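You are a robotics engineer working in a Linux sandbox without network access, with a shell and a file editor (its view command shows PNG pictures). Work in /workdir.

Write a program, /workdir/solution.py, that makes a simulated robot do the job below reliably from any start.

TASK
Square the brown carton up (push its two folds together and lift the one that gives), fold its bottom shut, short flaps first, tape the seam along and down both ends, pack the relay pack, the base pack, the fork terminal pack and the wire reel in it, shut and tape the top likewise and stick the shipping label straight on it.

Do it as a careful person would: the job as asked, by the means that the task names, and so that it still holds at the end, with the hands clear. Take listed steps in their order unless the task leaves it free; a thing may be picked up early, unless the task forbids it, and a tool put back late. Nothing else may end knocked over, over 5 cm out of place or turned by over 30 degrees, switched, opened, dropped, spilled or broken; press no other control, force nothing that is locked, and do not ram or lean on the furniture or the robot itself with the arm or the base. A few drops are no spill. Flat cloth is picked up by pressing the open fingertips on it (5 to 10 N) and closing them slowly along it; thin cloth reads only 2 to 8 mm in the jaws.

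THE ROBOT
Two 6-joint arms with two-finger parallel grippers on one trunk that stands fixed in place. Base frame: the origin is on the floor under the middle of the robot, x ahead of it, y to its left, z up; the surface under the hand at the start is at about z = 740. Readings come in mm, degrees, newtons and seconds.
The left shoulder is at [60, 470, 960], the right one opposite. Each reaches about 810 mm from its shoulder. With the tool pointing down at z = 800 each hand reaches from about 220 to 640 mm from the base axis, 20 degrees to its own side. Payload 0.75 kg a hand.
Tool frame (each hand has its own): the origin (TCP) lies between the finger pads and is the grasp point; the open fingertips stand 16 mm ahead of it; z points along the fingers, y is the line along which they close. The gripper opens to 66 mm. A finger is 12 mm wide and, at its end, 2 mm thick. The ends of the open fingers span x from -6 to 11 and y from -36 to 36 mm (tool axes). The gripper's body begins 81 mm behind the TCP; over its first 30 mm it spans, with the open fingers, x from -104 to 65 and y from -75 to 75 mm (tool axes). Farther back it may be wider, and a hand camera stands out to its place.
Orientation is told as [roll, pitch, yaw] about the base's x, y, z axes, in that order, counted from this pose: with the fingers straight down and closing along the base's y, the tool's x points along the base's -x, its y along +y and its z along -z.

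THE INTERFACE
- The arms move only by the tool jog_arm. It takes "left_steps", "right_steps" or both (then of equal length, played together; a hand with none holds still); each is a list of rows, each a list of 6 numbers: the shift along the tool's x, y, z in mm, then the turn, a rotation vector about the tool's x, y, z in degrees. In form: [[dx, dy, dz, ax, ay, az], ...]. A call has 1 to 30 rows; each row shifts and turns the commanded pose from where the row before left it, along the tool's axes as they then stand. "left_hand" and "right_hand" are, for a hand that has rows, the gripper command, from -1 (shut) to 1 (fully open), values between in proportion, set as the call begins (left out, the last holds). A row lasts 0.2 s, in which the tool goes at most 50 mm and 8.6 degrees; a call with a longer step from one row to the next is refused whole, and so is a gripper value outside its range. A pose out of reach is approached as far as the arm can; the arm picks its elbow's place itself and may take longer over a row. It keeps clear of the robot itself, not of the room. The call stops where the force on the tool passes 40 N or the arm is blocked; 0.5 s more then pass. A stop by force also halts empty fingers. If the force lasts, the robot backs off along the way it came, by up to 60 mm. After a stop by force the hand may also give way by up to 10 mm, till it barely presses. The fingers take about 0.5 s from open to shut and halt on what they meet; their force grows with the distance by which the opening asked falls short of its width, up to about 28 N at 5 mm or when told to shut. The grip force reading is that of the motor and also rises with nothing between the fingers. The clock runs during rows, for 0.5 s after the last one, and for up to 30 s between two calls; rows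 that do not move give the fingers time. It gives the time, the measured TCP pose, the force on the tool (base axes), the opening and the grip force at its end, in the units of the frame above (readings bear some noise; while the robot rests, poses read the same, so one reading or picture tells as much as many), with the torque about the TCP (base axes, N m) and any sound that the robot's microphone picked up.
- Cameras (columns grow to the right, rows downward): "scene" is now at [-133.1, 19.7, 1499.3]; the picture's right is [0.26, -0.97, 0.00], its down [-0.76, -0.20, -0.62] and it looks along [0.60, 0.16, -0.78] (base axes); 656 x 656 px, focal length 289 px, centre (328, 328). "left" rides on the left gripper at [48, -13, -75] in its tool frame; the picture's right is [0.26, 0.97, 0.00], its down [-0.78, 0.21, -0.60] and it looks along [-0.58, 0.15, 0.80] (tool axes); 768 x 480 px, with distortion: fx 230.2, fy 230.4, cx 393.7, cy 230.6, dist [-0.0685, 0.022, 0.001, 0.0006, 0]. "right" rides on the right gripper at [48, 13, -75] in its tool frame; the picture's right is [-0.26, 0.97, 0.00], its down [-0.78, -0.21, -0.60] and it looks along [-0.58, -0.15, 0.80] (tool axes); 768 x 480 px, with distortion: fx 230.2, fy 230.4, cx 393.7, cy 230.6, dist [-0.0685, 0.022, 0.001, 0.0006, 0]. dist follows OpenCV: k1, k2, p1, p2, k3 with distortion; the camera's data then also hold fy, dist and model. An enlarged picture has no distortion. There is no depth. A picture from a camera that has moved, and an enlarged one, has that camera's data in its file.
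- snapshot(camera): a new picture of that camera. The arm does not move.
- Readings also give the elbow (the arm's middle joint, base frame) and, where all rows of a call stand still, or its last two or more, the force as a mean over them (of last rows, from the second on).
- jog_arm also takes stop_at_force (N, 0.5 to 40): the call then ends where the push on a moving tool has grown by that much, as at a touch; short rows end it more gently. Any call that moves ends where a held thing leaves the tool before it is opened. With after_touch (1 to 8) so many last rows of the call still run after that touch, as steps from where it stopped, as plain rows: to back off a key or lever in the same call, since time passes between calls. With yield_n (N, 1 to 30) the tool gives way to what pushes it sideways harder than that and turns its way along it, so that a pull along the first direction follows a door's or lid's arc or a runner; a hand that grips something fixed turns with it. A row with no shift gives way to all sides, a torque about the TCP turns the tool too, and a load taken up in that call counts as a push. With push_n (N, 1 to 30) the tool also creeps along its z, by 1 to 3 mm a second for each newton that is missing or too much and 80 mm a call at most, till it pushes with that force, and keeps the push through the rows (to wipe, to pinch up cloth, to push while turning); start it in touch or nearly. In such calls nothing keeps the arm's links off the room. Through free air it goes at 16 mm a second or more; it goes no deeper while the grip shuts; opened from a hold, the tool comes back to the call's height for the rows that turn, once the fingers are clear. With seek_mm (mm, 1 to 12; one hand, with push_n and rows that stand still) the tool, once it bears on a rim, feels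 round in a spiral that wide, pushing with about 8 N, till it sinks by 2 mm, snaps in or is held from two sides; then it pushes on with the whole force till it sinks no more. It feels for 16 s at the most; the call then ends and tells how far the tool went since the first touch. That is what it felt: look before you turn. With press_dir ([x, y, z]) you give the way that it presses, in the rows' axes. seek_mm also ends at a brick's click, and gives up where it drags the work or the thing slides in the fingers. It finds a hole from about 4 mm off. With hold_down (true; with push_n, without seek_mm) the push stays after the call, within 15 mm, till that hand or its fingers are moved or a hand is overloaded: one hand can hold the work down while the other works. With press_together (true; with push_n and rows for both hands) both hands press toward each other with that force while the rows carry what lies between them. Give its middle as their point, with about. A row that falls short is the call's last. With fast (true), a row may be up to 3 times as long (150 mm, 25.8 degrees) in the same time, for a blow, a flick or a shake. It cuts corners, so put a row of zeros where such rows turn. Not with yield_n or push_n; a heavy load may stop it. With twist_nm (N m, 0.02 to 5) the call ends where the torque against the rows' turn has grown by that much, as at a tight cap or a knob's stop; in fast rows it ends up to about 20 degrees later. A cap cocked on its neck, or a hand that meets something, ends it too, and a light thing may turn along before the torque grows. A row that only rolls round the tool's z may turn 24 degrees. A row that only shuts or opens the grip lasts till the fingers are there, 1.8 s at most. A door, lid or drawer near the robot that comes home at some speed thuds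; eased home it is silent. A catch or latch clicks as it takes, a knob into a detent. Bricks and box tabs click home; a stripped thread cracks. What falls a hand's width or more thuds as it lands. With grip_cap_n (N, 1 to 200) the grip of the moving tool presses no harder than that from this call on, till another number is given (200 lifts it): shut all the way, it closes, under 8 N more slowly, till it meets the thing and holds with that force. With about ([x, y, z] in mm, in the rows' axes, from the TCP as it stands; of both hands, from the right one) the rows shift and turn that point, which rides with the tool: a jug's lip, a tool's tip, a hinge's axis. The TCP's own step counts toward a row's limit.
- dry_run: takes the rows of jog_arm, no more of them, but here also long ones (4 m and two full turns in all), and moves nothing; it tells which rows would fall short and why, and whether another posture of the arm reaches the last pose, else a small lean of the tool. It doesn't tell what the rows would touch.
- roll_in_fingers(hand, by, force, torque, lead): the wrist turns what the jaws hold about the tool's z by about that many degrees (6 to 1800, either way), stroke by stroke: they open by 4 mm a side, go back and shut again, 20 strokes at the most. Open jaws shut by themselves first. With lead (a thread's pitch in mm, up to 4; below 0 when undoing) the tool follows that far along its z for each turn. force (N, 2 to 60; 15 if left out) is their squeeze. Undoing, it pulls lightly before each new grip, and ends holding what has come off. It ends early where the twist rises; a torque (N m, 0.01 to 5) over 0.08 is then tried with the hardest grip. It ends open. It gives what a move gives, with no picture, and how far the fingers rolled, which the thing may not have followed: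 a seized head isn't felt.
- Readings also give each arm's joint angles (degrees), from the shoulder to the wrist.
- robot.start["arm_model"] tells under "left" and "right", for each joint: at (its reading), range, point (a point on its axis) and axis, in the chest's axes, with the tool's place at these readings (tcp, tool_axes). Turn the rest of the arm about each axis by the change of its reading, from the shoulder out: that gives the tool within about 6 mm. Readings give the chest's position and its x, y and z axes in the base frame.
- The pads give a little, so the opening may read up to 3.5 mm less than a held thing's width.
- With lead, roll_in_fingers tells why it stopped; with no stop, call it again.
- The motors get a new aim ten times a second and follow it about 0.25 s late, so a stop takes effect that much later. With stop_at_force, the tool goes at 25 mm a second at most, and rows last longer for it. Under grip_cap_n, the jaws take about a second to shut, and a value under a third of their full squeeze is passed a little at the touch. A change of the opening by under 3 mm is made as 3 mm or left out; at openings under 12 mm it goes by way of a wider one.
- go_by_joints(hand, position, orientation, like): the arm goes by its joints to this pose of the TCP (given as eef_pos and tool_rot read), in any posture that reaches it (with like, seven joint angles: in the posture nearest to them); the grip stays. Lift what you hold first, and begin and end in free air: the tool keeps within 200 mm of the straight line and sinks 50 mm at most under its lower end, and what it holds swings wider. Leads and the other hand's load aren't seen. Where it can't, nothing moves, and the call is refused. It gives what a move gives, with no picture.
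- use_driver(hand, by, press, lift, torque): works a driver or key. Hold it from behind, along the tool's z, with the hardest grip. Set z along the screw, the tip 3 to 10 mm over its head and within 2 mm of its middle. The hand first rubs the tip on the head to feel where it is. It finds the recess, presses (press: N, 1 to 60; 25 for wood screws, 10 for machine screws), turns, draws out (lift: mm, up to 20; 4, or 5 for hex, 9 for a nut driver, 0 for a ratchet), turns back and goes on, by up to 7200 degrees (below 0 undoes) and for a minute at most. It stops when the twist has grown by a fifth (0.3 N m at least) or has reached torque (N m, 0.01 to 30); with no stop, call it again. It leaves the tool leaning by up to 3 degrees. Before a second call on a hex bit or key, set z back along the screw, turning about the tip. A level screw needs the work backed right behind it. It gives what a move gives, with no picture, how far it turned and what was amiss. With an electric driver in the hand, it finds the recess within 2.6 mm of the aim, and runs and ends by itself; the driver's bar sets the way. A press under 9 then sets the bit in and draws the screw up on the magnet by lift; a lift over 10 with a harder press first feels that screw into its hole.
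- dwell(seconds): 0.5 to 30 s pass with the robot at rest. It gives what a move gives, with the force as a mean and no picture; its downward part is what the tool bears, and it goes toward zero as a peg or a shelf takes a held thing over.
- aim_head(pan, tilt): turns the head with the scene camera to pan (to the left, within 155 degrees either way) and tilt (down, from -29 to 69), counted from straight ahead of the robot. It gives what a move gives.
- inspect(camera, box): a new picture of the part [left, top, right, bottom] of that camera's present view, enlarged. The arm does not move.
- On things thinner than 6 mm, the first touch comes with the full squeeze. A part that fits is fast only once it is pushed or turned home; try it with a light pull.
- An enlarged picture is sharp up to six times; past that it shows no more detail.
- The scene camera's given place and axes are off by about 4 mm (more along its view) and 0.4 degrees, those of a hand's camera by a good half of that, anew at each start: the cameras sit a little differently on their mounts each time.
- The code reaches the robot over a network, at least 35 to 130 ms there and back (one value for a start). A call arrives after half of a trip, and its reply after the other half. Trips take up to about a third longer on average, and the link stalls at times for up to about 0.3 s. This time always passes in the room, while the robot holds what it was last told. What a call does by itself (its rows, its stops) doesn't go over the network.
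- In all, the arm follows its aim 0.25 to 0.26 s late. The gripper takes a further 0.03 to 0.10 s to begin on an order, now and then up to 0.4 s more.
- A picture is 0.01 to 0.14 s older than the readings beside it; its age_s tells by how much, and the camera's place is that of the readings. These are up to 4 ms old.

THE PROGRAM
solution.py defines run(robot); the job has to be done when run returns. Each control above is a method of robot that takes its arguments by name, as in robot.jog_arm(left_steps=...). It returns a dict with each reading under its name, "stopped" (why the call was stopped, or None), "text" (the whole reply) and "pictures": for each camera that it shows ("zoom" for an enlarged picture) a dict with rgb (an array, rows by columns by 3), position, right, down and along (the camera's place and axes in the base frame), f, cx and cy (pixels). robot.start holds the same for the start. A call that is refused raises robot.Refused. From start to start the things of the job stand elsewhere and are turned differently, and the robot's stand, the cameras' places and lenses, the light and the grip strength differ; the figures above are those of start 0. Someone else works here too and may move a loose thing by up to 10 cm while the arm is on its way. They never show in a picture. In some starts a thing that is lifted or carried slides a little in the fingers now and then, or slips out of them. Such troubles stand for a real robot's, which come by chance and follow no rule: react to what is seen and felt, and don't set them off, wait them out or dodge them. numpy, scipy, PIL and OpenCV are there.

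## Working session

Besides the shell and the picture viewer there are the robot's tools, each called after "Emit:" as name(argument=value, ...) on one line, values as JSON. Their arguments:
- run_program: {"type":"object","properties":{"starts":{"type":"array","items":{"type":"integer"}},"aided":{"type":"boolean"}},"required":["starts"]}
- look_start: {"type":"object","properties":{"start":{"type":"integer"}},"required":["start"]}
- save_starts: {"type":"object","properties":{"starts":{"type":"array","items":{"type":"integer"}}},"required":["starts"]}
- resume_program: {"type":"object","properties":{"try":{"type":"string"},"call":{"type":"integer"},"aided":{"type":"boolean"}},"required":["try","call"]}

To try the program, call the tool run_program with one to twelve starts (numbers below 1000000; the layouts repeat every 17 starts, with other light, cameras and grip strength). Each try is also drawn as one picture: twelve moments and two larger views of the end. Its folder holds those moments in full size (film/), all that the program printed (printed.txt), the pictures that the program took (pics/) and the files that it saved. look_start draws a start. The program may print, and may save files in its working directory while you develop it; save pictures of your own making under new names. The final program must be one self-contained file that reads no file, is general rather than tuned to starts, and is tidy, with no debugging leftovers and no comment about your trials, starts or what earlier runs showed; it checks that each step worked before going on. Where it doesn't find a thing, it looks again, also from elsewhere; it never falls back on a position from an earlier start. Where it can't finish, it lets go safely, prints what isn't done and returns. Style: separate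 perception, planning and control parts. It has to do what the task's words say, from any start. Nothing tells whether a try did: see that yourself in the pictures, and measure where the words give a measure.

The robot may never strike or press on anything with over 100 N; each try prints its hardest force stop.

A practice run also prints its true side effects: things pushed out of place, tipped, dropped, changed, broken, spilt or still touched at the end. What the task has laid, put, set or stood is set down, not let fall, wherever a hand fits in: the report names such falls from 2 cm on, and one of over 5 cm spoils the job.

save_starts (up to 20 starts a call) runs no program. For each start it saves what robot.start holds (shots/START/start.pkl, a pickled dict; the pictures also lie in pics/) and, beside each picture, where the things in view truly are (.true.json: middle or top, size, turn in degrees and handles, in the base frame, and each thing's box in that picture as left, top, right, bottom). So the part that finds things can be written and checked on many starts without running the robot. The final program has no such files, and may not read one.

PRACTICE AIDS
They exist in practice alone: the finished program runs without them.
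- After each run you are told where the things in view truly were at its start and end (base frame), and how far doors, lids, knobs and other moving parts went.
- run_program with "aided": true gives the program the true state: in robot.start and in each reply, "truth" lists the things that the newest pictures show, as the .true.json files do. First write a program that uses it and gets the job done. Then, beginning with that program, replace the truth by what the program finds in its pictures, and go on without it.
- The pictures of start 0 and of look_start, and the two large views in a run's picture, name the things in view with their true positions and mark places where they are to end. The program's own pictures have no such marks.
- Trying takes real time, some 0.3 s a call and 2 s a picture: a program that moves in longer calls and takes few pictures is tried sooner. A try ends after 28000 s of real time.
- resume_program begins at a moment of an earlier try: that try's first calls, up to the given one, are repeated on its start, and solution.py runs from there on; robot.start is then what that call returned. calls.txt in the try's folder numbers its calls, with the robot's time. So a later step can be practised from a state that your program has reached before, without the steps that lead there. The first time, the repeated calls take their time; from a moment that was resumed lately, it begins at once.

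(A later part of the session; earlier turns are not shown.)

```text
truly, at the start (base frame, mm): brown carton middle [362.0, -291.0, 742.0], turned -64.0 degrees; relay pack middle [309.0, -97.0, 759.0], turned 89.0 degrees; brown carton inside top [322.0, -311.0, 818.0], turned -64.0 degrees; base pack middle [318.0, 149.0, 757.0], turned 12.0 degrees; fork terminal pack middle [416.0, -7.0, 755.0], turned 121.0 degrees; wire reel middle [526.0, 81.0, 758.0], turned -66.0 degrees; shipping label middle [573.0, -49.0, 815.0], turned -95.0 degrees; brown carton left bottom flap middle [271.0, -297.0, 748.0], turned to 0.0 degrees (shut 90.0, open 0.0); brown carton front bottom flap middle [282.0, -330.0, 742.0], turned to 0.0 degrees (shut 90.0, open 0.0); brown carton left wall middle [347.0, -260.0, 748.0], turned to 2.0 degrees (shut 90.0, open 0.0); brown carton back bottom flap middle [348.0, -465.0, 751.0], turned to 0.0 degrees (shut 90.0, open 0.0); brown carton back wall middle [428.0, -426.0, 751.0], turned to 178.0 degrees (shut 90.0, open 0.0); brown carton left top flap middle [423.0, -223.0, 748.0], turned to 0.0 degrees (shut 90.0, open 0.0); brown carton front top flap middle [442.0, -252.0, 742.0], turned to 0.0 degrees (shut 90.0, open 0.0); label feeder middle [599.0, -51.0, 777.0], turned -95.0 degrees; brown carton back top flap middle [508.0, -387.0, 751.0], turned to 0.0 degrees (shut 90.0, open 0.0)
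truly, at the end (base frame, mm): brown carton middle [362.0, -291.0, 742.0], turned -64.0 degrees; relay pack middle [309.0, -97.0, 759.0], turned 89.0 degrees; brown carton inside top [322.0, -311.0, 818.0], turned -64.0 degrees; base pack middle [278.0, 231.0, 757.0], turned 90.0 degrees; fork terminal pack middle [443.0, 234.0, 755.0], turned 90.0 degrees; wire reel middle [366.0, 233.0, 758.0], turned -65.0 degrees; shipping label middle [573.0, -49.0, 815.0], turned -95.0 degrees; brown carton left wall middle [347.0, -260.0, 748.0], turned to 2.0 degrees (shut 90.0, open 0.0); brown carton left top flap middle [423.0, -223.0, 748.0], turned to 0.0 degrees (shut 90.0, open 0.0); brown carton left bottom flap middle [271.0, -297.0, 748.0], turned to 0.0 degrees (shut 90.0, open 0.0); brown carton front top flap middle [442.0, -252.0, 742.0], turned to 0.0 degrees (shut 90.0, open 0.0); brown carton front bottom flap middle [282.0, -330.0, 742.0], turned to 0.0 degrees (shut 90.0, open 0.0); label feeder middle [599.0, -51.0, 777.0], turned -95.0 degrees; brown carton back bottom flap middle [348.0, -465.0, 751.0], turned to 0.0 degrees (shut 90.0, open 0.0); brown carton back wall middle [428.0, -426.0, 751.0], turned to 178.0 degrees (shut 90.0, open 0.0); brown carton back top flap middle [508.0, -387.0, 751.0], turned to 0.0 degrees (shut 90.0, open 0.0)
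truly, parts that move: brown carton left bottom flap turns from 90 (shut) to 0 (open) degrees: 0 at the start, 0 to 0 on the way, 0 at the end; brown carton front bottom flap turns from 90 (shut) to 0 (open) degrees: 0 at the start, 0 to 0 on the way, 0 at the end; brown carton left wall turns from 90 (shut) to 0 (open) degrees: 2 at the start, 2 to 2 on the way, 2 at the end; brown carton back bottom flap turns from 90 (shut) to 0 (open) degrees: 0 at the start, 0 to 0 on the way, 0 at the end; brown carton back wall turns from 90 (shut) to 0 (open) degrees: 178 at the start, 178 to 178 on the way, 178 at the end; brown carton left top flap turns from 90 (shut) to 0 (open) degrees: 0 at the start, 0 to 0 on the way, 0 at the end; brown carton front top flap turns from 90 (shut) to 0 (open) degrees: 0 at the start, 0 to 0 on the way, 0 at the end; brown carton back top flap turns from 90 (shut) to 0 (open) degrees: 0 at the start, 0 to 0 on the way, 0 at the end
setback 84 the base pack was moved make_room:1858 take_item:1842
setback 143 the blue pack is not seen as expected make_room:1858 take_item:1841 find_item:1831
setback 160 the blue pack is not seen as expected make_room:1858 take_item:1841 find_item:1831
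setback 177 the blue pack is not seen as expected make_room:1858 take_item:1841 find_item:1831
GAVE UP making room for the carton 
0:0, 1:80,88,99,113,128,147,164, end 177 292s

start 118: the program ran to its end; ended at 1179 s after 457 calls; force stops 0; side effects: spares gun is still touched; picture: runs/095_start118/film.png
truly, at the start (base frame, mm): brown carton middle [352.0, -179.0, 742.0], turned -93.0 degrees; relay pack middle [304.0, 82.0, 759.0], turned -95.0 degrees; brown carton inside top [308.0, -177.0, 818.0], turned -93.0 degrees; base pack middle [403.0, 233.0, 757.0], turned 103.0 degrees; fork terminal pack middle [414.0, 15.0, 755.0], turned 156.0 degrees; wire reel middle [525.0, 138.0, 758.0], turned -33.0 degrees; shipping label middle [514.0, 19.0, 815.0], turned -89.0 degrees; label feeder middle [540.0, 19.0, 777.0], turned -89.0 degrees; brown carton left wall middle [354.0, -144.0, 748.0], turned to 2.0 degrees (shut 90.0, open 0.0); brown carton left top flap middle [439.0, -149.0, 748.0], turned to 0.0 degrees (shut 90.0, open 0.0); brown carton back wall middle [345.0, -329.0, 751.0], turned to 178.0 degrees (shut 90.0, open 0.0); brown carton front top flap middle [441.0, -184.0, 742.0], turned to 0.0 degrees (shut 90.0, open 0.0); brown carton left bottom flap middle [269.0, -140.0, 748.0], turned to 0.0 degrees (shut 90.0, open 0.0); brown carton front bottom flap middle [264.0, -175.0, 742.0], turned to 0.0 degrees (shut 90.0, open 0.0); brown carton back top flap middle [433.0, -334.0, 751.0], turned to 0.0 degrees (shut 90.0, open 0.0); brown carton back bottom flap middle [256.0, -325.0, 751.0], turned to 0.0 degrees (shut 90.0, open 0.0)
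truly, at the end (base frame, mm): brown carton middle [303.0, -165.0, 866.0], turned -15.0 degrees; relay pack middle [438.0, 316.0, 759.0], turned -91.0 degrees; brown carton inside top [323.0, -91.0, 911.0], turned -15.0 degrees; base pack middle [279.0, 313.0, 757.0], turned 90.0 degrees; fork terminal pack middle [526.0, 315.0, 755.0], turned 91.0 degrees; wire reel middle [355.0, 317.0, 758.0], turned -93.0 degrees; shipping label middle [514.0, 19.0, 815.0], turned -89.0 degrees; red tape gun middle [315.0, -277.0, 1079.0], turned 67.0 degrees; brown carton front bottom flap middle [311.0, -135.0, 940.0], turned to 53.2 degrees (shut 90.0, open 0.0); brown carton right bottom flap middle [395.0, -110.0, 915.0], turned to 87.6 degrees (shut 90.0, open 0.0); brown carton back bottom flap middle [338.0, -45.0, 942.0], turned to 49.5 degrees (shut 90.0, open 0.0); brown carton left bottom flap middle [253.0, -72.0, 915.0], turned to 87.8 degrees (shut 90.0, open 0.0); brown carton left wall middle [216.0, -62.0, 866.0], turned to 89.1 degrees (shut 90.0, open 0.0); brown carton back wall middle [345.0, -17.0, 866.0], turned to 90.9 degrees (shut 90.0, open 0.0); brown carton right top flap middle [432.0, -120.0, 782.0], turned to 0.2 degrees (shut 90.0, open 0.0); brown carton left top flap middle [216.0, -62.0, 782.0], turned to -0.1 degrees (shut 90.0, open 0.0)
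truly, parts that move: brown carton left wall turns from 90 (shut) to 0 (open) degrees: 2 at the start, 2 to 134.5 on the way, 89.1 at the end; brown carton left top flap turns from 90 (shut) to 0 (open) degrees: 0 at the start, -0.1 to 0.1 on the way, -0.1 at the end; brown carton back wall turns from 90 (shut) to 0 (open) degrees: 178 at the start, 45.5 to 178 on the way, 90.9 at the end; brown carton front top flap turns from 90 (shut) to 0 (open) degrees: 0 at the start, -0.2 to 3.8 on the way, 2.1 at the end; brown carton left bottom flap turns from 90 (shut) to 0 (open) degrees: 0 at the start, -1 to 148.5 on the way, 87.8 at the end; brown carton front bottom flap turns from 90 (shut) to 0 (open) degrees: 0 at the start, 0 to 90.3 on the way, 53.2 at the end; brown carton back top flap turns from 90 (shut) to 0 (open) degrees: 0 at the start, -0.4 to 1.8 on the way, -0.4 at the end; brown carton back bottom flap turns from 90 (shut) to 0 (open) degrees: 0 at the start, -0.5 to 84.4 on the way, 49.5 at the end
setback 380 the tape gun in the hand is not seen as expected tape:2017 show_gun:2051 fit_held_gun:669
setback 405 the tape gun in the hand is not seen as expected tape:2017 show_gun:2051 fit_held_gun:669
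setback 430 the tape gun in the hand is not seen as expected tape:2017 show_gun:2051 fit_held_gun:669
setback 457 the tape gun in the hand is not seen as expected tape:2017 show_gun:2051 fit_held_gun:669
GAVE UP taping the bottom 
0:0, 1:81,94,107,120,135, 2:141,147,152,157, 3:158,184,215,246,275,304, 4:305, 5:318,338, 6:339,353, 7:354,366, 8:367,392,417,442, end 457 1010s
```

```bash
cd /workdir; wc -l src/*; cat dev/h.py; cat dev/l.sh
```

```text
   225 src/10_geometry.py
   117 src/20_models.py
   208 src/30_perception.py
   193 src/35_finding.py
   136 src/40_planning.py
   131 src/42_room.py
   183 src/44_carton.py
    52 src/46_tape.py
    69 src/47_packing.py
    85 src/48_places.py
   287 src/50_control.py
    55 src/55_eyes.py
   431 src/60_job.py
    12 src/90_run.py
  2184 total
"""dev harness: go(robot, until, resume=(run,stage))"""
import sys,pickle,time,glob,traceback,os;sys.path.insert(0,'/workdir/dev')
import sol
from sol import *
from PIL import Image
np.set_printoptions(precision=1,suppress=True,linewidth=200)
class Spy:
    def __init__(s,robot,n=0):
        s.robot=robot;s.start=robot.start;s.Refused=robot.Refused;s.n=n;s.truth={};s.log=open('log.txt','w');s.job=None;s.clock=0
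    def note(s,*a): print(*a,file=s.log,flush=True)
    def where(s):
        f=sys._getframe();o=[]
        while f:
            if isinstance(f.f_locals.get('self'),Job) and f.f_code.co_name!='persist': o.append(f'{f.f_code.co_name}:{f.f_lineno}')
            f=f.f_back
        return o[0] if o else ''
    def carton(s,all=False):
        o=[]
        for k,t in s.truth.items():
            if k.startswith('brown carton') and (all or t['n']==s.n):
                if 'now' in t:
                    if abs(t['now'])>.9 and 'right wall' not in k and 'back wall' not in k: o.append(''.join(w[0] if w!='back' else 'k' for w in k.split()[2:4])+f"={t['now']:.0f}")
                    elif 'back wall' in k: o.append(f"kw={180-t['now']:.0f}")
                elif 'centre' in t: o.append(f"C{np.int32(t['centre'])} y{t['yaw']:.0f} t{t['tilt']}")
        return ' '.join(sorted(o))
    def __getattr__(s,name):
        def f(**k):
            try: r=getattr(s.robot,name)(**k)
            except s.Refused as e: s.note('REFUSED',name,s.where(),str(e)[:200]);raise
            s.n+=1;s.clock=r.get('clock',s.clock)
            for t in r.get('truth') or []: s.truth[t['name']]=dict(t,n=s.n)
            ex=[l[:200] for l in r['text'].split('\n') if not l.startswith(('left_','right_','chest','head p','clock','stops so far','left joints','right joints'))]
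            o=''
            if name=='jog_arm' and s.job:
                for h in SIDE:
                    if h+'_steps' in k:
                        P=hand_pose(h,np.delete(r[h+'_joint angles'],2)+s.job.robot.arms[h].offset);o+=f" {h[0]}{np.int32(np.round(P[:3,3]-TABLE*Z))} o{r[h+'_opening']:.0f}"
                        if s.job.robot.arms[h].contact.any(): o+=f" rol{np.int32(np.round(place(inverse(s.job.carton.rim)@P,s.job.robot.arms[h].contact)))} q{np.int32(r[h+'_joint angles'][4:])}"
            if name=='inspect': ex=[]
            if name!='go_by_joints' or ex: s.note(s.n,f't{s.clock:.0f}',name[:4],s.where(),o,s.carton() if name!='inspect' else '',*ex)
            return r
        return f
def patch(spy):
    look=Robot.look
    def mylook(self,name,points):
        v=look(self,name,points);os.makedirs('v',exist_ok=True);Image.fromarray(v.rgb).save(f'v/{spy.n:04d}.png')
        pickle.dump((dict(f=v.focal,cx=v.centre[0]+.5,cy=v.centre[1]+.5),v.camera,v.cast,dict(spy.truth),{h:a.joints for h,a in self.arms.items()}),open(f'v/{spy.n:04d}.pkl','wb'));return v
    Robot.look=mylook
    req=sol.require
    def myreq(fit,what,*a,**k): spy.note('   fit',what,fit.values if len(fit.values)<14 else fit.values[21:],f'{fit.seen:.2f} {fit.agreement:.2f}');return req(fit,what,*a,**k)
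    sol.require=myreq
def save(job,spy,tag):
    job.robot.link=None
    for v in job.robot.lenses.values(): v.__dict__.pop('colours',None)
    pickle.dump((job,spy.n,spy.truth,tag),open(f'ck_{spy.n}.pkl','wb'));job.robot.link=spy;spy.note('== checkpoint',spy.n,tag)
def begin(robot,resume=None):
    if resume:
        job,n,truth,tag=pickle.load(open(glob.glob(f'/workdir/runs/{resume[0]}*/ck_{resume[1]}.pkl')[0],'rb'));spy=Spy(robot,n);spy.truth=truth;job.robot.link=spy
        class L: start=pickle.load(open('/workdir/shots/0/start.pkl','rb'))
        J=Job(L)
        for a,b in ((job,J),(job.robot,J.robot),(job.eyes,J.eyes),*((job.robot.arms[h],J.robot.arms[h]) for h in SIDE)):
            for k,v in b.__dict__.items(): a.__dict__.setdefault(k,v)
    else: spy=Spy(robot);job=Job(spy);tag=0
    spy.job=job;patch(spy);return job,spy,tag
class Halt(Exception): pass
def go(robot,until=99,resume=None,setbacks=99,prep=None,attempts=None):
    t0=time.time();job,spy,first=begin(robot,resume);left=[setbacks];marks=[]
    if prep: prep(job,spy)
    try:
        for i,(name,step,n) in enumerate(job.steps()):
            if not first<=i<=until: continue
            marks.append(f'{i}:')
            def wrapped():
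                save(job,spy,i);marks[-1]+=f'{spy.n},'
                try: return step()
                except Setback as e:
                    tb=[f'{f.name}:{f.lineno}' for f in traceback.extract_tb(e.__traceback__)[1:4]]
                    print('setback',spy.n,e,*tb);spy.note('SETBACK',e);left[0]-=1
                    if left[0]<0: raise Halt
                    raise
            job.persist(wrapped,attempts or n);save(job,spy,i+1)
        if until==99: job.back_off()
        print('DONE')
    except (Halt,Setback) as e: print('GAVE UP',name,e)
    finally: print(*marks,'end',spy.n,f'{time.time()-t0:.0f}s')
    return job,spy
def fine(rows):
    """split jog calls into short ones for closer logging"""
    def prep(job,spy):
        orig=spy.robot
        class R:
            Refused=orig.Refused
            def __getattr__(s,n): return getattr(orig,n)
        call=Robot.call
        def mycall(self,tool,**k):
            keys=[x for x in k if x.endswith('_steps')]
            if tool!='jog_arm': return call(self,tool,**k)
            for i in range(0,len(k[keys[0]]),rows):
                r=call(self,tool,**{**k,**{x:k[x][i:i+rows] for x in keys}})
                if r['stopped']:
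                    import re
                    r=dict(r,stopped=re.sub(r'row (\d+)',lambda m:f'row {int(m[1])+i}',r['stopped']));break
            return r
        Robot.call=mycall
    return prep
#!/bin/bash
# l.sh [run] [from-call] [to-call]
d=$(ls -d /workdir/runs/${1#-}* | tail -1); awk -v a=${2:-0} -v b=${3:-99999} '{if($1+0>0)n=$1+0} n>=a && n<=b' $d/log.txt | grep -v '^== ' | grep -v ' insp ' | sed -E "s/ (kw|lw|lb|rb|fb|kb)=(89|90|91)//g; s/ [a-z]{2}=-?[12]\b//g" | cut -c1-190
```

```bash
cd /workdir; cat src/60_job.py src/90_run.py
```

```text
# ----------------------------------------------------------------------------------------------
# The job
# ----------------------------------------------------------------------------------------------

class Job:
    """Each step looks, returns True if its work is seen to be done, and otherwise makes one attempt at it."""

    def __init__(self, link):
        self.robot = Robot(link)
        self.eyes = Eyes(self.robot)
        self.bench = self.label = self.gun = self.hold = self.sleeve = self.carton = None
        self.items = {}
        self.attempt = 0
        self.is_far_end_taped = False

    def steps(self):
        return [("looking over the table", self.look_over_table, 3),
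                ("making room for the carton", self.make_room, 16),
                ("drawing the carton to the middle", self.draw_carton_in, 7),
                ("squaring the carton up", self.square_up, 6),
                ("standing the carton up", self.stand_carton_up, 4),
                *self.sealing_steps("bottom"),
                ("turning the carton over", self.turn_over, 4),
                ("spreading the top flaps", self.spread_flaps, 5),
                *((f"packing the {name}", functools.partial(self.pack, name), 8) for name in PACKING),
                *self.sealing_steps("top"),
                ("sticking the label on", self.stick_label, 4),
                ("pressing the label down", self.press_label, 3)]

    def sealing_steps(self, end):
        return [(f"placing the carton to shut its {end}", self.place_for_sealing, 5),
                (f"folding the short {end} flaps", self.fold_short_flaps, 5),
                (f"folding the long {end} flaps", self.fold_long_flaps, 4),
                (f"taping the {end}", self.tape, 6)]

    def persist(self, step, attempts):
        reason = Setback("it did not come out right")
        for attempt in range(attempts):
            self.attempt = attempt
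            try:
                if step():
                    return
            except Setback as setback:
                reason = setback
                self.back_off()
        raise reason

    def back_off(self):
        self.robot.let_go(TABLE + 280)

    def is_placed(self, pose, goal):
        return is_near(pose, goal, 10 + 3 * self.attempt, 4 + 2 * self.attempt)

    @property
    def fixed(self):
        return fixtures(self.bench, self.label, self.gun)

    @property
    def obstacles(self):
        return self.fixed + list(self.items.values())

    def look_over_table(self):
        robot, eyes = self.robot, self.eyes
        robot.lift(SIDE, TABLE + 260)
        robot.park()
        robot.start_cameras()
        self.calibrate_on(eyes.sleeve().pose)
        self.sleeve, self.gun, self.label = eyes.sleeve(), eyes.lying_gun(), eyes.fed_label()
        self.bench = find_bench(eyes.overview(), place(self.sleeve.pose, FLAT_CARTON))
        self.items = {name: eyes.item(name, self.gun) for name in ITEMS}
        return True

    def calibrate_on(self, flat):
        robot = self.robot
        region = place(flat, block((-190, 190), (-330, 180), (0,)))
        scene, sightings = robot.look("scene", region), []
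        for hand, arm in robot.arms.items():
            for joints in viewing_postures(hand, robot.mounts[hand], region.mean(0), 7):
                robot.swing(hand, route_between(hand, arm.goal, joints, TABLE + 160))
                robot.wait(0.5)
                sightings.append((hand, arm.joints, robot.look(hand, region)))
            robot.park(hand)
        fit, mounts, offsets = calibrate(scene, (*flat[:2, 3], yaw_of(flat)), sightings, robot.mounts)
        require(fit, "flat carton", 0.55, 0.88)
        robot.adopt_calibration(mounts, offsets, sightings)

    def find_item(self, name):
        """Looks for an item and tells whether it is where it was thought to be."""
        before = self.items[name]
        self.items[name] = now = self.eyes.item(name, self.gun, self.carton, before.pose)
        turn = 0 if ITEMS[name].is_round else wrap(yaw_of(now.pose) - yaw_of(before.pose), 180)
        return length(now.pose[:3, 3] - before.pose[:3, 3]) < 3 and abs(turn) < 5

    def take_item(self, name, hand, grasp, onward, above, waiting=TABLE + 85):
        robot = self.robot
        way = way_in(grasp)
        robot.approach({hand: way + onward}, above)
        robot.move({hand: [raised(way[0], waiting)]}, FAST, {hand: 66})
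        robot.settle(hand)
        if not self.find_item(name):
            raise Setback(f"the {name} was moved")
        robot.move({hand: way}, SLOW)
        robot.take(hand, name, self.items[name].size[1], squeeze=9)

    def make_room(self):
        robot = self.robot
        flat = Thing(self.sleeve.pose @ shift(y=-75), (254, 372, 12))
        for name in sorted(self.items, key=lambda name: -self.items[name].pose[1, 3]):
            others = [thing for other, thing in self.items.items() if other != name]
            if not plan_setting_aside(self.items[name], self.bench, others, self.fixed + [flat]):
                continue
            self.find_item(name)
            plan = plan_setting_aside(self.items[name], self.bench, others, self.fixed + [flat])
            if plan:
                hand, grasp, path = plan
                robot.park(other_hand(hand))
                self.take_item(name, hand, grasp, path, TABLE + 120)
                robot.move({hand: path[:-2]})
                robot.move({hand: path[-2:]}, SLOW)
                robot.grip({hand: 66})
                robot.move({hand: [path[-1] @ shift(z=-35), raised(path[-1] @ shift(z=-45), TABLE + 130)]})
                self.items[name] = Thing(on_table(*path[-1][:2, 3], 0), self.items[name].size)
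                self.find_item(name)
                return False
        robot.park()
        return all([self.find_item(name) for name in self.items])

    def draw_carton_in(self):
        robot = self.robot
        self.sleeve = self.eyes.sleeve(self.sleeve)
        goal = squaring_place(self.bench, self.obstacles)
        if self.is_placed(self.sleeve.pose, goal):
            return True
        path = dragging_path(dragging_way(self.sleeve.pose, goal, self.obstacles))
        robot.approach({"right": path}, TABLE + 120)
        robot.move({"right": path[:1]}, grip={"right": 66})
        robot.move({"right": path}, SLOW)
        robot.lift(["right"], TABLE + 150)
        self.sleeve = self.sleeve._replace(pose=goal)
        return False

    def square_up(self):
        self.sleeve = sleeve = self.eyes.sleeve(self.sleeve)
        if sleeve.rise > 74:
            return True
        self.lift_fold(sleeve)
        self.sleeve = sleeve = self.eyes.sleeve(Sleeve(sleeve.pose, 35))
        if sleeve.rise < 20:
            raise Setback("the fold did not stay up")
        self.bend_past_square(sleeve)
        return False

    def lift_fold(self, sleeve):
        robot = self.robot
        closing, ajar = closing_in_paths(sleeve), Sleeve(sleeve.pose, max(AJAR, sleeve.rise))
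        lifting = lifting_paths(*ajar)
        robot.approach({hand: closing[hand] + lifting[hand] for hand in SIDE}, TABLE + 190)
        robot.move(part_of(closing, 0, 1), grip=dict.fromkeys(SIDE, 50))
        robot.settle(*SIDE)
        robot.move(closing, CREEP)
        for push in (17, 23, 29):
            robot.move(by_hand([pushing_folds(*ajar, push)]), CREEP)
            if has_given(self.eyes.close_up(ajar.pose, sleeve_shape(ajar.rise), 50), ajar):
                break
        else:
            robot.move({hand: path[:1:-1] for hand, path in closing.items()}, CREEP)
            raise Setback("neither fold gives")
        robot.move(lifting, 6)
        robot.wait(12)
        robot.move(by_hand([{"left": pushing_folds(sleeve.pose, 90, 0)["left"],
                             "right": shift(*sleeve.pose[:3, 1] * -130) @ robot.arms["right"].aim}]), 10)

    def bend_past_square(self, sleeve):
        """Card springs back, so the walls are held well past upright until their creases have set."""
        robot = self.robot
        rising = [astride_fold(*sleeve) @ shift(z=-45), astride_fold(*sleeve), *raising_path(*sleeve, 96)]
        bending = raising_path(sleeve.pose, 96, WALL_OVERBEND)
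        robot.lift(["right"], TABLE + 170)
        robot.approach({"right": rising + bending}, TABLE + 170)
        robot.move({"right": rising[:1]}, grip={"right": 26})
        robot.move({"right": rising}, SLOW)
        robot.move({"left": [shift(0, out, up) @ robot.arms["left"].aim for out, up in ((20, 15), (25, 70), (140, 190))]})
        robot.move({"right": bending}, 10)
        robot.wait(CREASE_SECONDS)
        robot.move({"right": [*(astride_fold(sleeve.pose, rise, 149) for rise in steps(WALL_OVERBEND, 80, 10)),
                              astride_fold(sleeve.pose, 60, 240)]}, 10)
        self.sleeve = Sleeve(sleeve.pose, 85)

    def see_carton(self):
        self.carton = self.eyes.carton(self.carton)
        return self.carton

    def carry_between_hands(self, paths, goal):
        robot = self.robot
        coming, carrying, going = paths
        robot.approach({hand: coming[hand] + carrying[hand] for hand in SIDE}, TABLE + 200)
        robot.move(coming, grip=dict.fromkeys(SIDE, 66))
        robot.settle(*SIDE)
        robot.move(carrying, 12)
        self.carton = goal
        robot.move(going, 12)

    def carry_by_flaps(self, goal, hold_seconds=0.5):
        robot = self.robot
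        paths = carrying_paths(self.carton, goal)
        above = self.carton.rim[2, 3] + 100
        robot.lift(SIDE, above)
        robot.approach(paths, above)
        robot.move(part_of(paths, 0, 1), grip=dict.fromkeys(SIDE, 55))
        robot.move(part_of(paths, 1, 2), 12)
        robot.grip(dict.fromkeys(SIDE, 0), 15)
        if not all(1 < arm.opening < 9 for arm in robot.arms.values()):
            raise Setback("a long flap is not between the fingers")
        robot.move(part_of(paths, 2, -1), 10)
        self.carton = self.carton._replace(pose=goal.pose)
        robot.wait(hold_seconds)
        robot.grip(dict.fromkeys(SIDE, 55))
        robot.move(part_of(paths, -1))
        robot.lift(SIDE, above)
        robot.park()

    def stand_carton_up(self):
        if self.carton is None:
            self.sleeve = self.eyes.sleeve(self.sleeve)
            goal = Carton(standing_place(self.bench, self.obstacles), False, OPEN)
            self.carry_between_hands(standing_up_paths(self.sleeve, goal), goal)
        return bool(self.see_carton())

    def place_for_sealing(self):
        carton = self.see_carton()
        goal = carton._replace(pose=sealing_place(carton, self.bench, self.obstacles, self.label))
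        if self.is_placed(carton.pose, goal.pose):
            return True
        self.carry_by_flaps(goal)
        return False

    def fold_short_flaps(self):
        robot, carton = self.robot, self.see_carton()
        if min(carton.short_flaps) > 84 - 4 * self.attempt:
            return True
        paths = short_flap_paths(carton.rim)
        above = carton.rim[2, 3] + 100
        robot.approach(paths, above)
        robot.move(part_of(paths, 0, 2), grip=dict.fromkeys(SIDE, 60))
        robot.move(part_of(paths, 2), SLOW)
        robot.grip(dict.fromkeys(SIDE, 21), 12)
        robot.wait(CREASE_SECONDS)
        near, far = (CREASE_SHARE * short_flap_bend(carton.rim, arm.pose, arm.opening) for arm in robot.arms.values())
        self.carton = carton.with_short_flaps(far, near)
        robot.grip(dict.fromkeys(SIDE, 60))
        robot.lift(SIDE, above)
        robot.park()
        return False

    def fold_long_flaps(self):
        robot, carton = self.robot, self.see_carton()
        if min(carton.long_flaps) > 32:
            return True
        paths = long_flap_paths(carton)
        above = carton.rim[2, 3] + 85
        robot.approach(paths, above)
        robot.move(part_of(paths, 0, 2), grip=dict.fromkeys(SIDE, 66))
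        robot.move(part_of(paths, 2), SLOW)
        robot.wait(CREASE_SECONDS)
        self.carton = carton.with_long_flaps(90 * CREASE_SHARE, 90 * CREASE_SHARE)
        robot.lift(SIDE, above)
        robot.park()
        return False

    def tape(self):
        carton = self.see_carton()
        if self.is_far_end_taped and not tape_gaps(self.eyes.view_of(carton), carton):
            self.gun, self.is_far_end_taped = self.eyes.lying_gun(self.gun), False
            return True
        self.take_gun()
        self.show_gun()
        self.run_tape(4 + min(2, self.attempt))
        self.robot.put_back("right")
        self.robot.lift(["right"], TABLE + 150)
        self.robot.park("right")
        return False

    def take_gun(self):
        robot, arm = self.robot, self.robot.arms["right"]
        self.gun = gun = self.eyes.lying_gun(self.gun)
        grasp = gun @ GUN_TAKEN
        robot.swing("right", route_between("right", arm.goal, postures("right", shift(z=110) @ grasp)[0], TABLE + 120))
        robot.move({"right": [shift(z=60) @ grasp]}, grip={"right": 55})
        robot.settle("right")
        self.gun = self.eyes.lying_gun(gun)
        if not is_near(gun, self.gun, 8, 6):
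            raise Setback("the tape gun was moved")
        robot.move({"right": [grasp]}, SLOW)
        robot.take("right", "tape gun", 21, 14, 5)
        self.adopt_hold(GUN_HANGING)
        robot.move({"right": [shift(z=110) @ grasp]}, SLOW)
        robot.grip({"right": 0})
        robot.move({"right": [shift(z=190) @ grasp]})

    def adopt_hold(self, hold):
        arm = self.robot.arms["right"]
        self.hold = hold
        arm.load, arm.contact = (GUN_WEIGHT, place(inverse(hold), 20 * X)), place(inverse(hold), ROLLER)

    def show_gun(self):
        """The gun turns in the fingers under its own weight, so its hold is measured as it hangs."""
        robot, arm = self.robot, self.robot.arms["right"]
        robot.sweep("right", postures("right", showing_gun(self.carton) @ self.hold)[0])
        rough = arm.pose @ inverse(self.hold)
        self.adopt_hold(inverse(fit_held_gun(self.eyes.close_up(rough, GUN_WITH_TAPE, 45), rough)) @ arm.pose)

    def run_tape(self, force):
        robot, right = self.robot, self.robot.arms["right"]
        holding = holding_path(self.carton.rim)
        above = self.carton.rim[2, 3] + 70
        robot.approach({"left": holding}, above)
        robot.move({"left": holding[:2]}, grip={"left": 50})
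        robot.move({"left": holding[2:]}, SLOW)
        shut = self.eyes.carton(self.carton._replace(flaps=SHUT))
        if min(shut.long_flaps) < 80:
            raise Setback("the long flaps are not held down")
        run = tape_run(shut.rim, self.hold, force)
        beside = shift(z=above - TABLE - 200) @ showing_gun(shut) @ self.hold
        robot.move({"right": [beside]}, FAST)
        robot.sweep("right", postures("right", run.far_end[0])[0])
        self.is_far_end_taped |= "rip" in self.roll_on_wall(run.far_end)
        robot.sweep("right", postures("right", run.first_stretch[0])[1])
        robot.settle("right", tolerance=4)
        robot.move({"right": run.first_stretch}, 6)
        robot.move({"left": steadying_path(shut.rim)}, 12)
        robot.move({"right": run.second_stretch}, 6)
        self.carton = shut
        sunk = place(inverse(shut.rim) @ right.pose, right.contact)[2] - CARD / 2 - ROLLER_RADIUS
        self.roll_on_wall(tape_run(shut.rim @ shift(z=sunk), self.hold, force).near_end)
        robot.lift(["left"], above)
        robot.park("left")
        robot.sweep("right", postures("right", beside)[0])

    def roll_on_wall(self, path):
        """The left hand takes up the roller's push, so that the carton stays put. Returns what was heard."""
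        robot, left = self.robot, self.robot.arms["left"]
        robot.move({"right": path[:2]}, 12)
        robot.settle("right", tolerance=4)
        bracing = [Press(left.aim, left.force - force_of(waypoint)) for waypoint in path[2:]]
        return robot.move({"right": path[2:], "left": bracing}, 6)

    def turn_over(self):
        if not self.carton.is_upright:
            goal = Carton(packing_place(self.bench, self.fixed, self.items), True, OPEN)
            self.carry_between_hands(turning_over_paths(self.see_carton(), goal), goal)
            self.robot.lift(SIDE, TABLE + 210)
        return bool(self.see_carton())

    def spread_flaps(self):
        carton = self.see_carton()
        goal = carton._replace(pose=packing_place(self.bench, self.fixed, self.items))
        if self.is_placed(carton.pose, goal.pose):
            goal = carton
            if max(carton.long_flaps) < -30:
                return True
        self.carry_by_flaps(goal.with_long_flaps(FLAP_SPREAD, FLAP_SPREAD), CREASE_SECONDS)
        self.carton = goal.with_long_flaps(FLAP_SPREAD * CREASE_SHARE, FLAP_SPREAD * CREASE_SHARE)
        return False

    def is_packed(self, name):
        carton, berth = self.see_carton(), PACKING[name]
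        try:
            self.find_item(name)
        except Setback:
            if shows_in_carton(self.eyes.view_of(carton), ITEMS[name], carton):
                return True
            raise
        pose = self.items[name].pose
        return carton.holds(pose) and abs(carton.local(pose)[0] - berth.position[0]) < berth.slack + self.attempt ** 3 / 8

    def pack(self, name):
        if self.is_packed(name):
            del self.items[name]
            return True
        robot, carton, thing = self.robot, self.carton, self.items[name]
        grasp, path = plan_packing(name, thing, carton, [other for other in self.obstacles if other is not thing])
        above = TABLE + OVER_FLAPS
        self.take_item(name, "left", grasp, path, above, above if carton.holds(thing.pose) else TABLE + 85)
        robot.move({"left": path[:-3]})
        robot.settle("left", tolerance=2)
        robot.move({"left": path[-3:]}, SLOW)
        if not is_near(robot.arms["left"].pose, path[-1].pose, 26, 15):
            raise Setback(f"the {name} does not go down into the carton")
        robot.grip({"left": min(66, thing.size[1] + 8)})
        self.items[name] = Thing(carton.pose @ shift(*PACKING[name].position) @ rz(90), thing.size)
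        over = lowering_path(name, thing, carton)[0]
        robot.move({"left": [path[-1].pose @ shift(z=-45)]}, SLOW)
        robot.move({"left": [over, shift(y=200) @ over]}, FAST)
        return False

    def stick_label(self):
        robot = self.robot
        self.label = self.eyes.fed_label(self.label)
        peeling, laying = peeling_path(self.label), laying_path(self.see_carton())
        robot.approach({"left": peeling + laying}, TABLE + 150)
        robot.move({"left": peeling[:2]}, grip={"left": 40})
        robot.settle("left")
        robot.move({"left": peeling[2:3]}, 6)
        robot.take("left", "label", 0, 10)
        robot.move({"left": peeling[3:]}, 6)
        robot.move({"left": laying[:2]})
        if self.eyes.is_label_fed(self.label):
            robot.grip({"left": 40})
            raise Setback("the label has stayed on its feeder")
        robot.settle("left")
        robot.move({"left": laying[2:-2]}, CREEP)
        robot.grip({"left": 8})
        robot.move({"left": laying[-2:]}, 6)
        robot.lift(["left"], TABLE + 180)
        robot.park()
        return True

    def press_label(self):
        robot, carton = self.robot, self.see_carton()
        path = dabbing_path(fit_stuck_label(self.eyes.view_of(carton), carton))
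        robot.approach({"left": path}, TABLE + 170)
        robot.move({"left": path[:1]}, grip={"left": 56})
        robot.move({"left": path}, 6)
        robot.lift(["left"], TABLE + 180)
        robot.park()
        carton = self.see_carton()
        if not is_near(fit_stuck_label(self.eyes.view_of(carton), carton), carton.rim @ LABEL_PLACE, 45, 8):
            raise Setback("the label does not lie straight")
        return True


def run(robot):
    job = Job(robot)
    remaining = job.steps()
    while remaining:
        name, step, attempts = remaining[0]
        try:
            job.persist(step, attempts)
        except Setback as setback:
            print(f"Stopped while {name}: {setback}. Not done: {', '.join(entry[0] for entry in remaining)}.")
            break
        remaining.pop(0)
    job.back_off()
```

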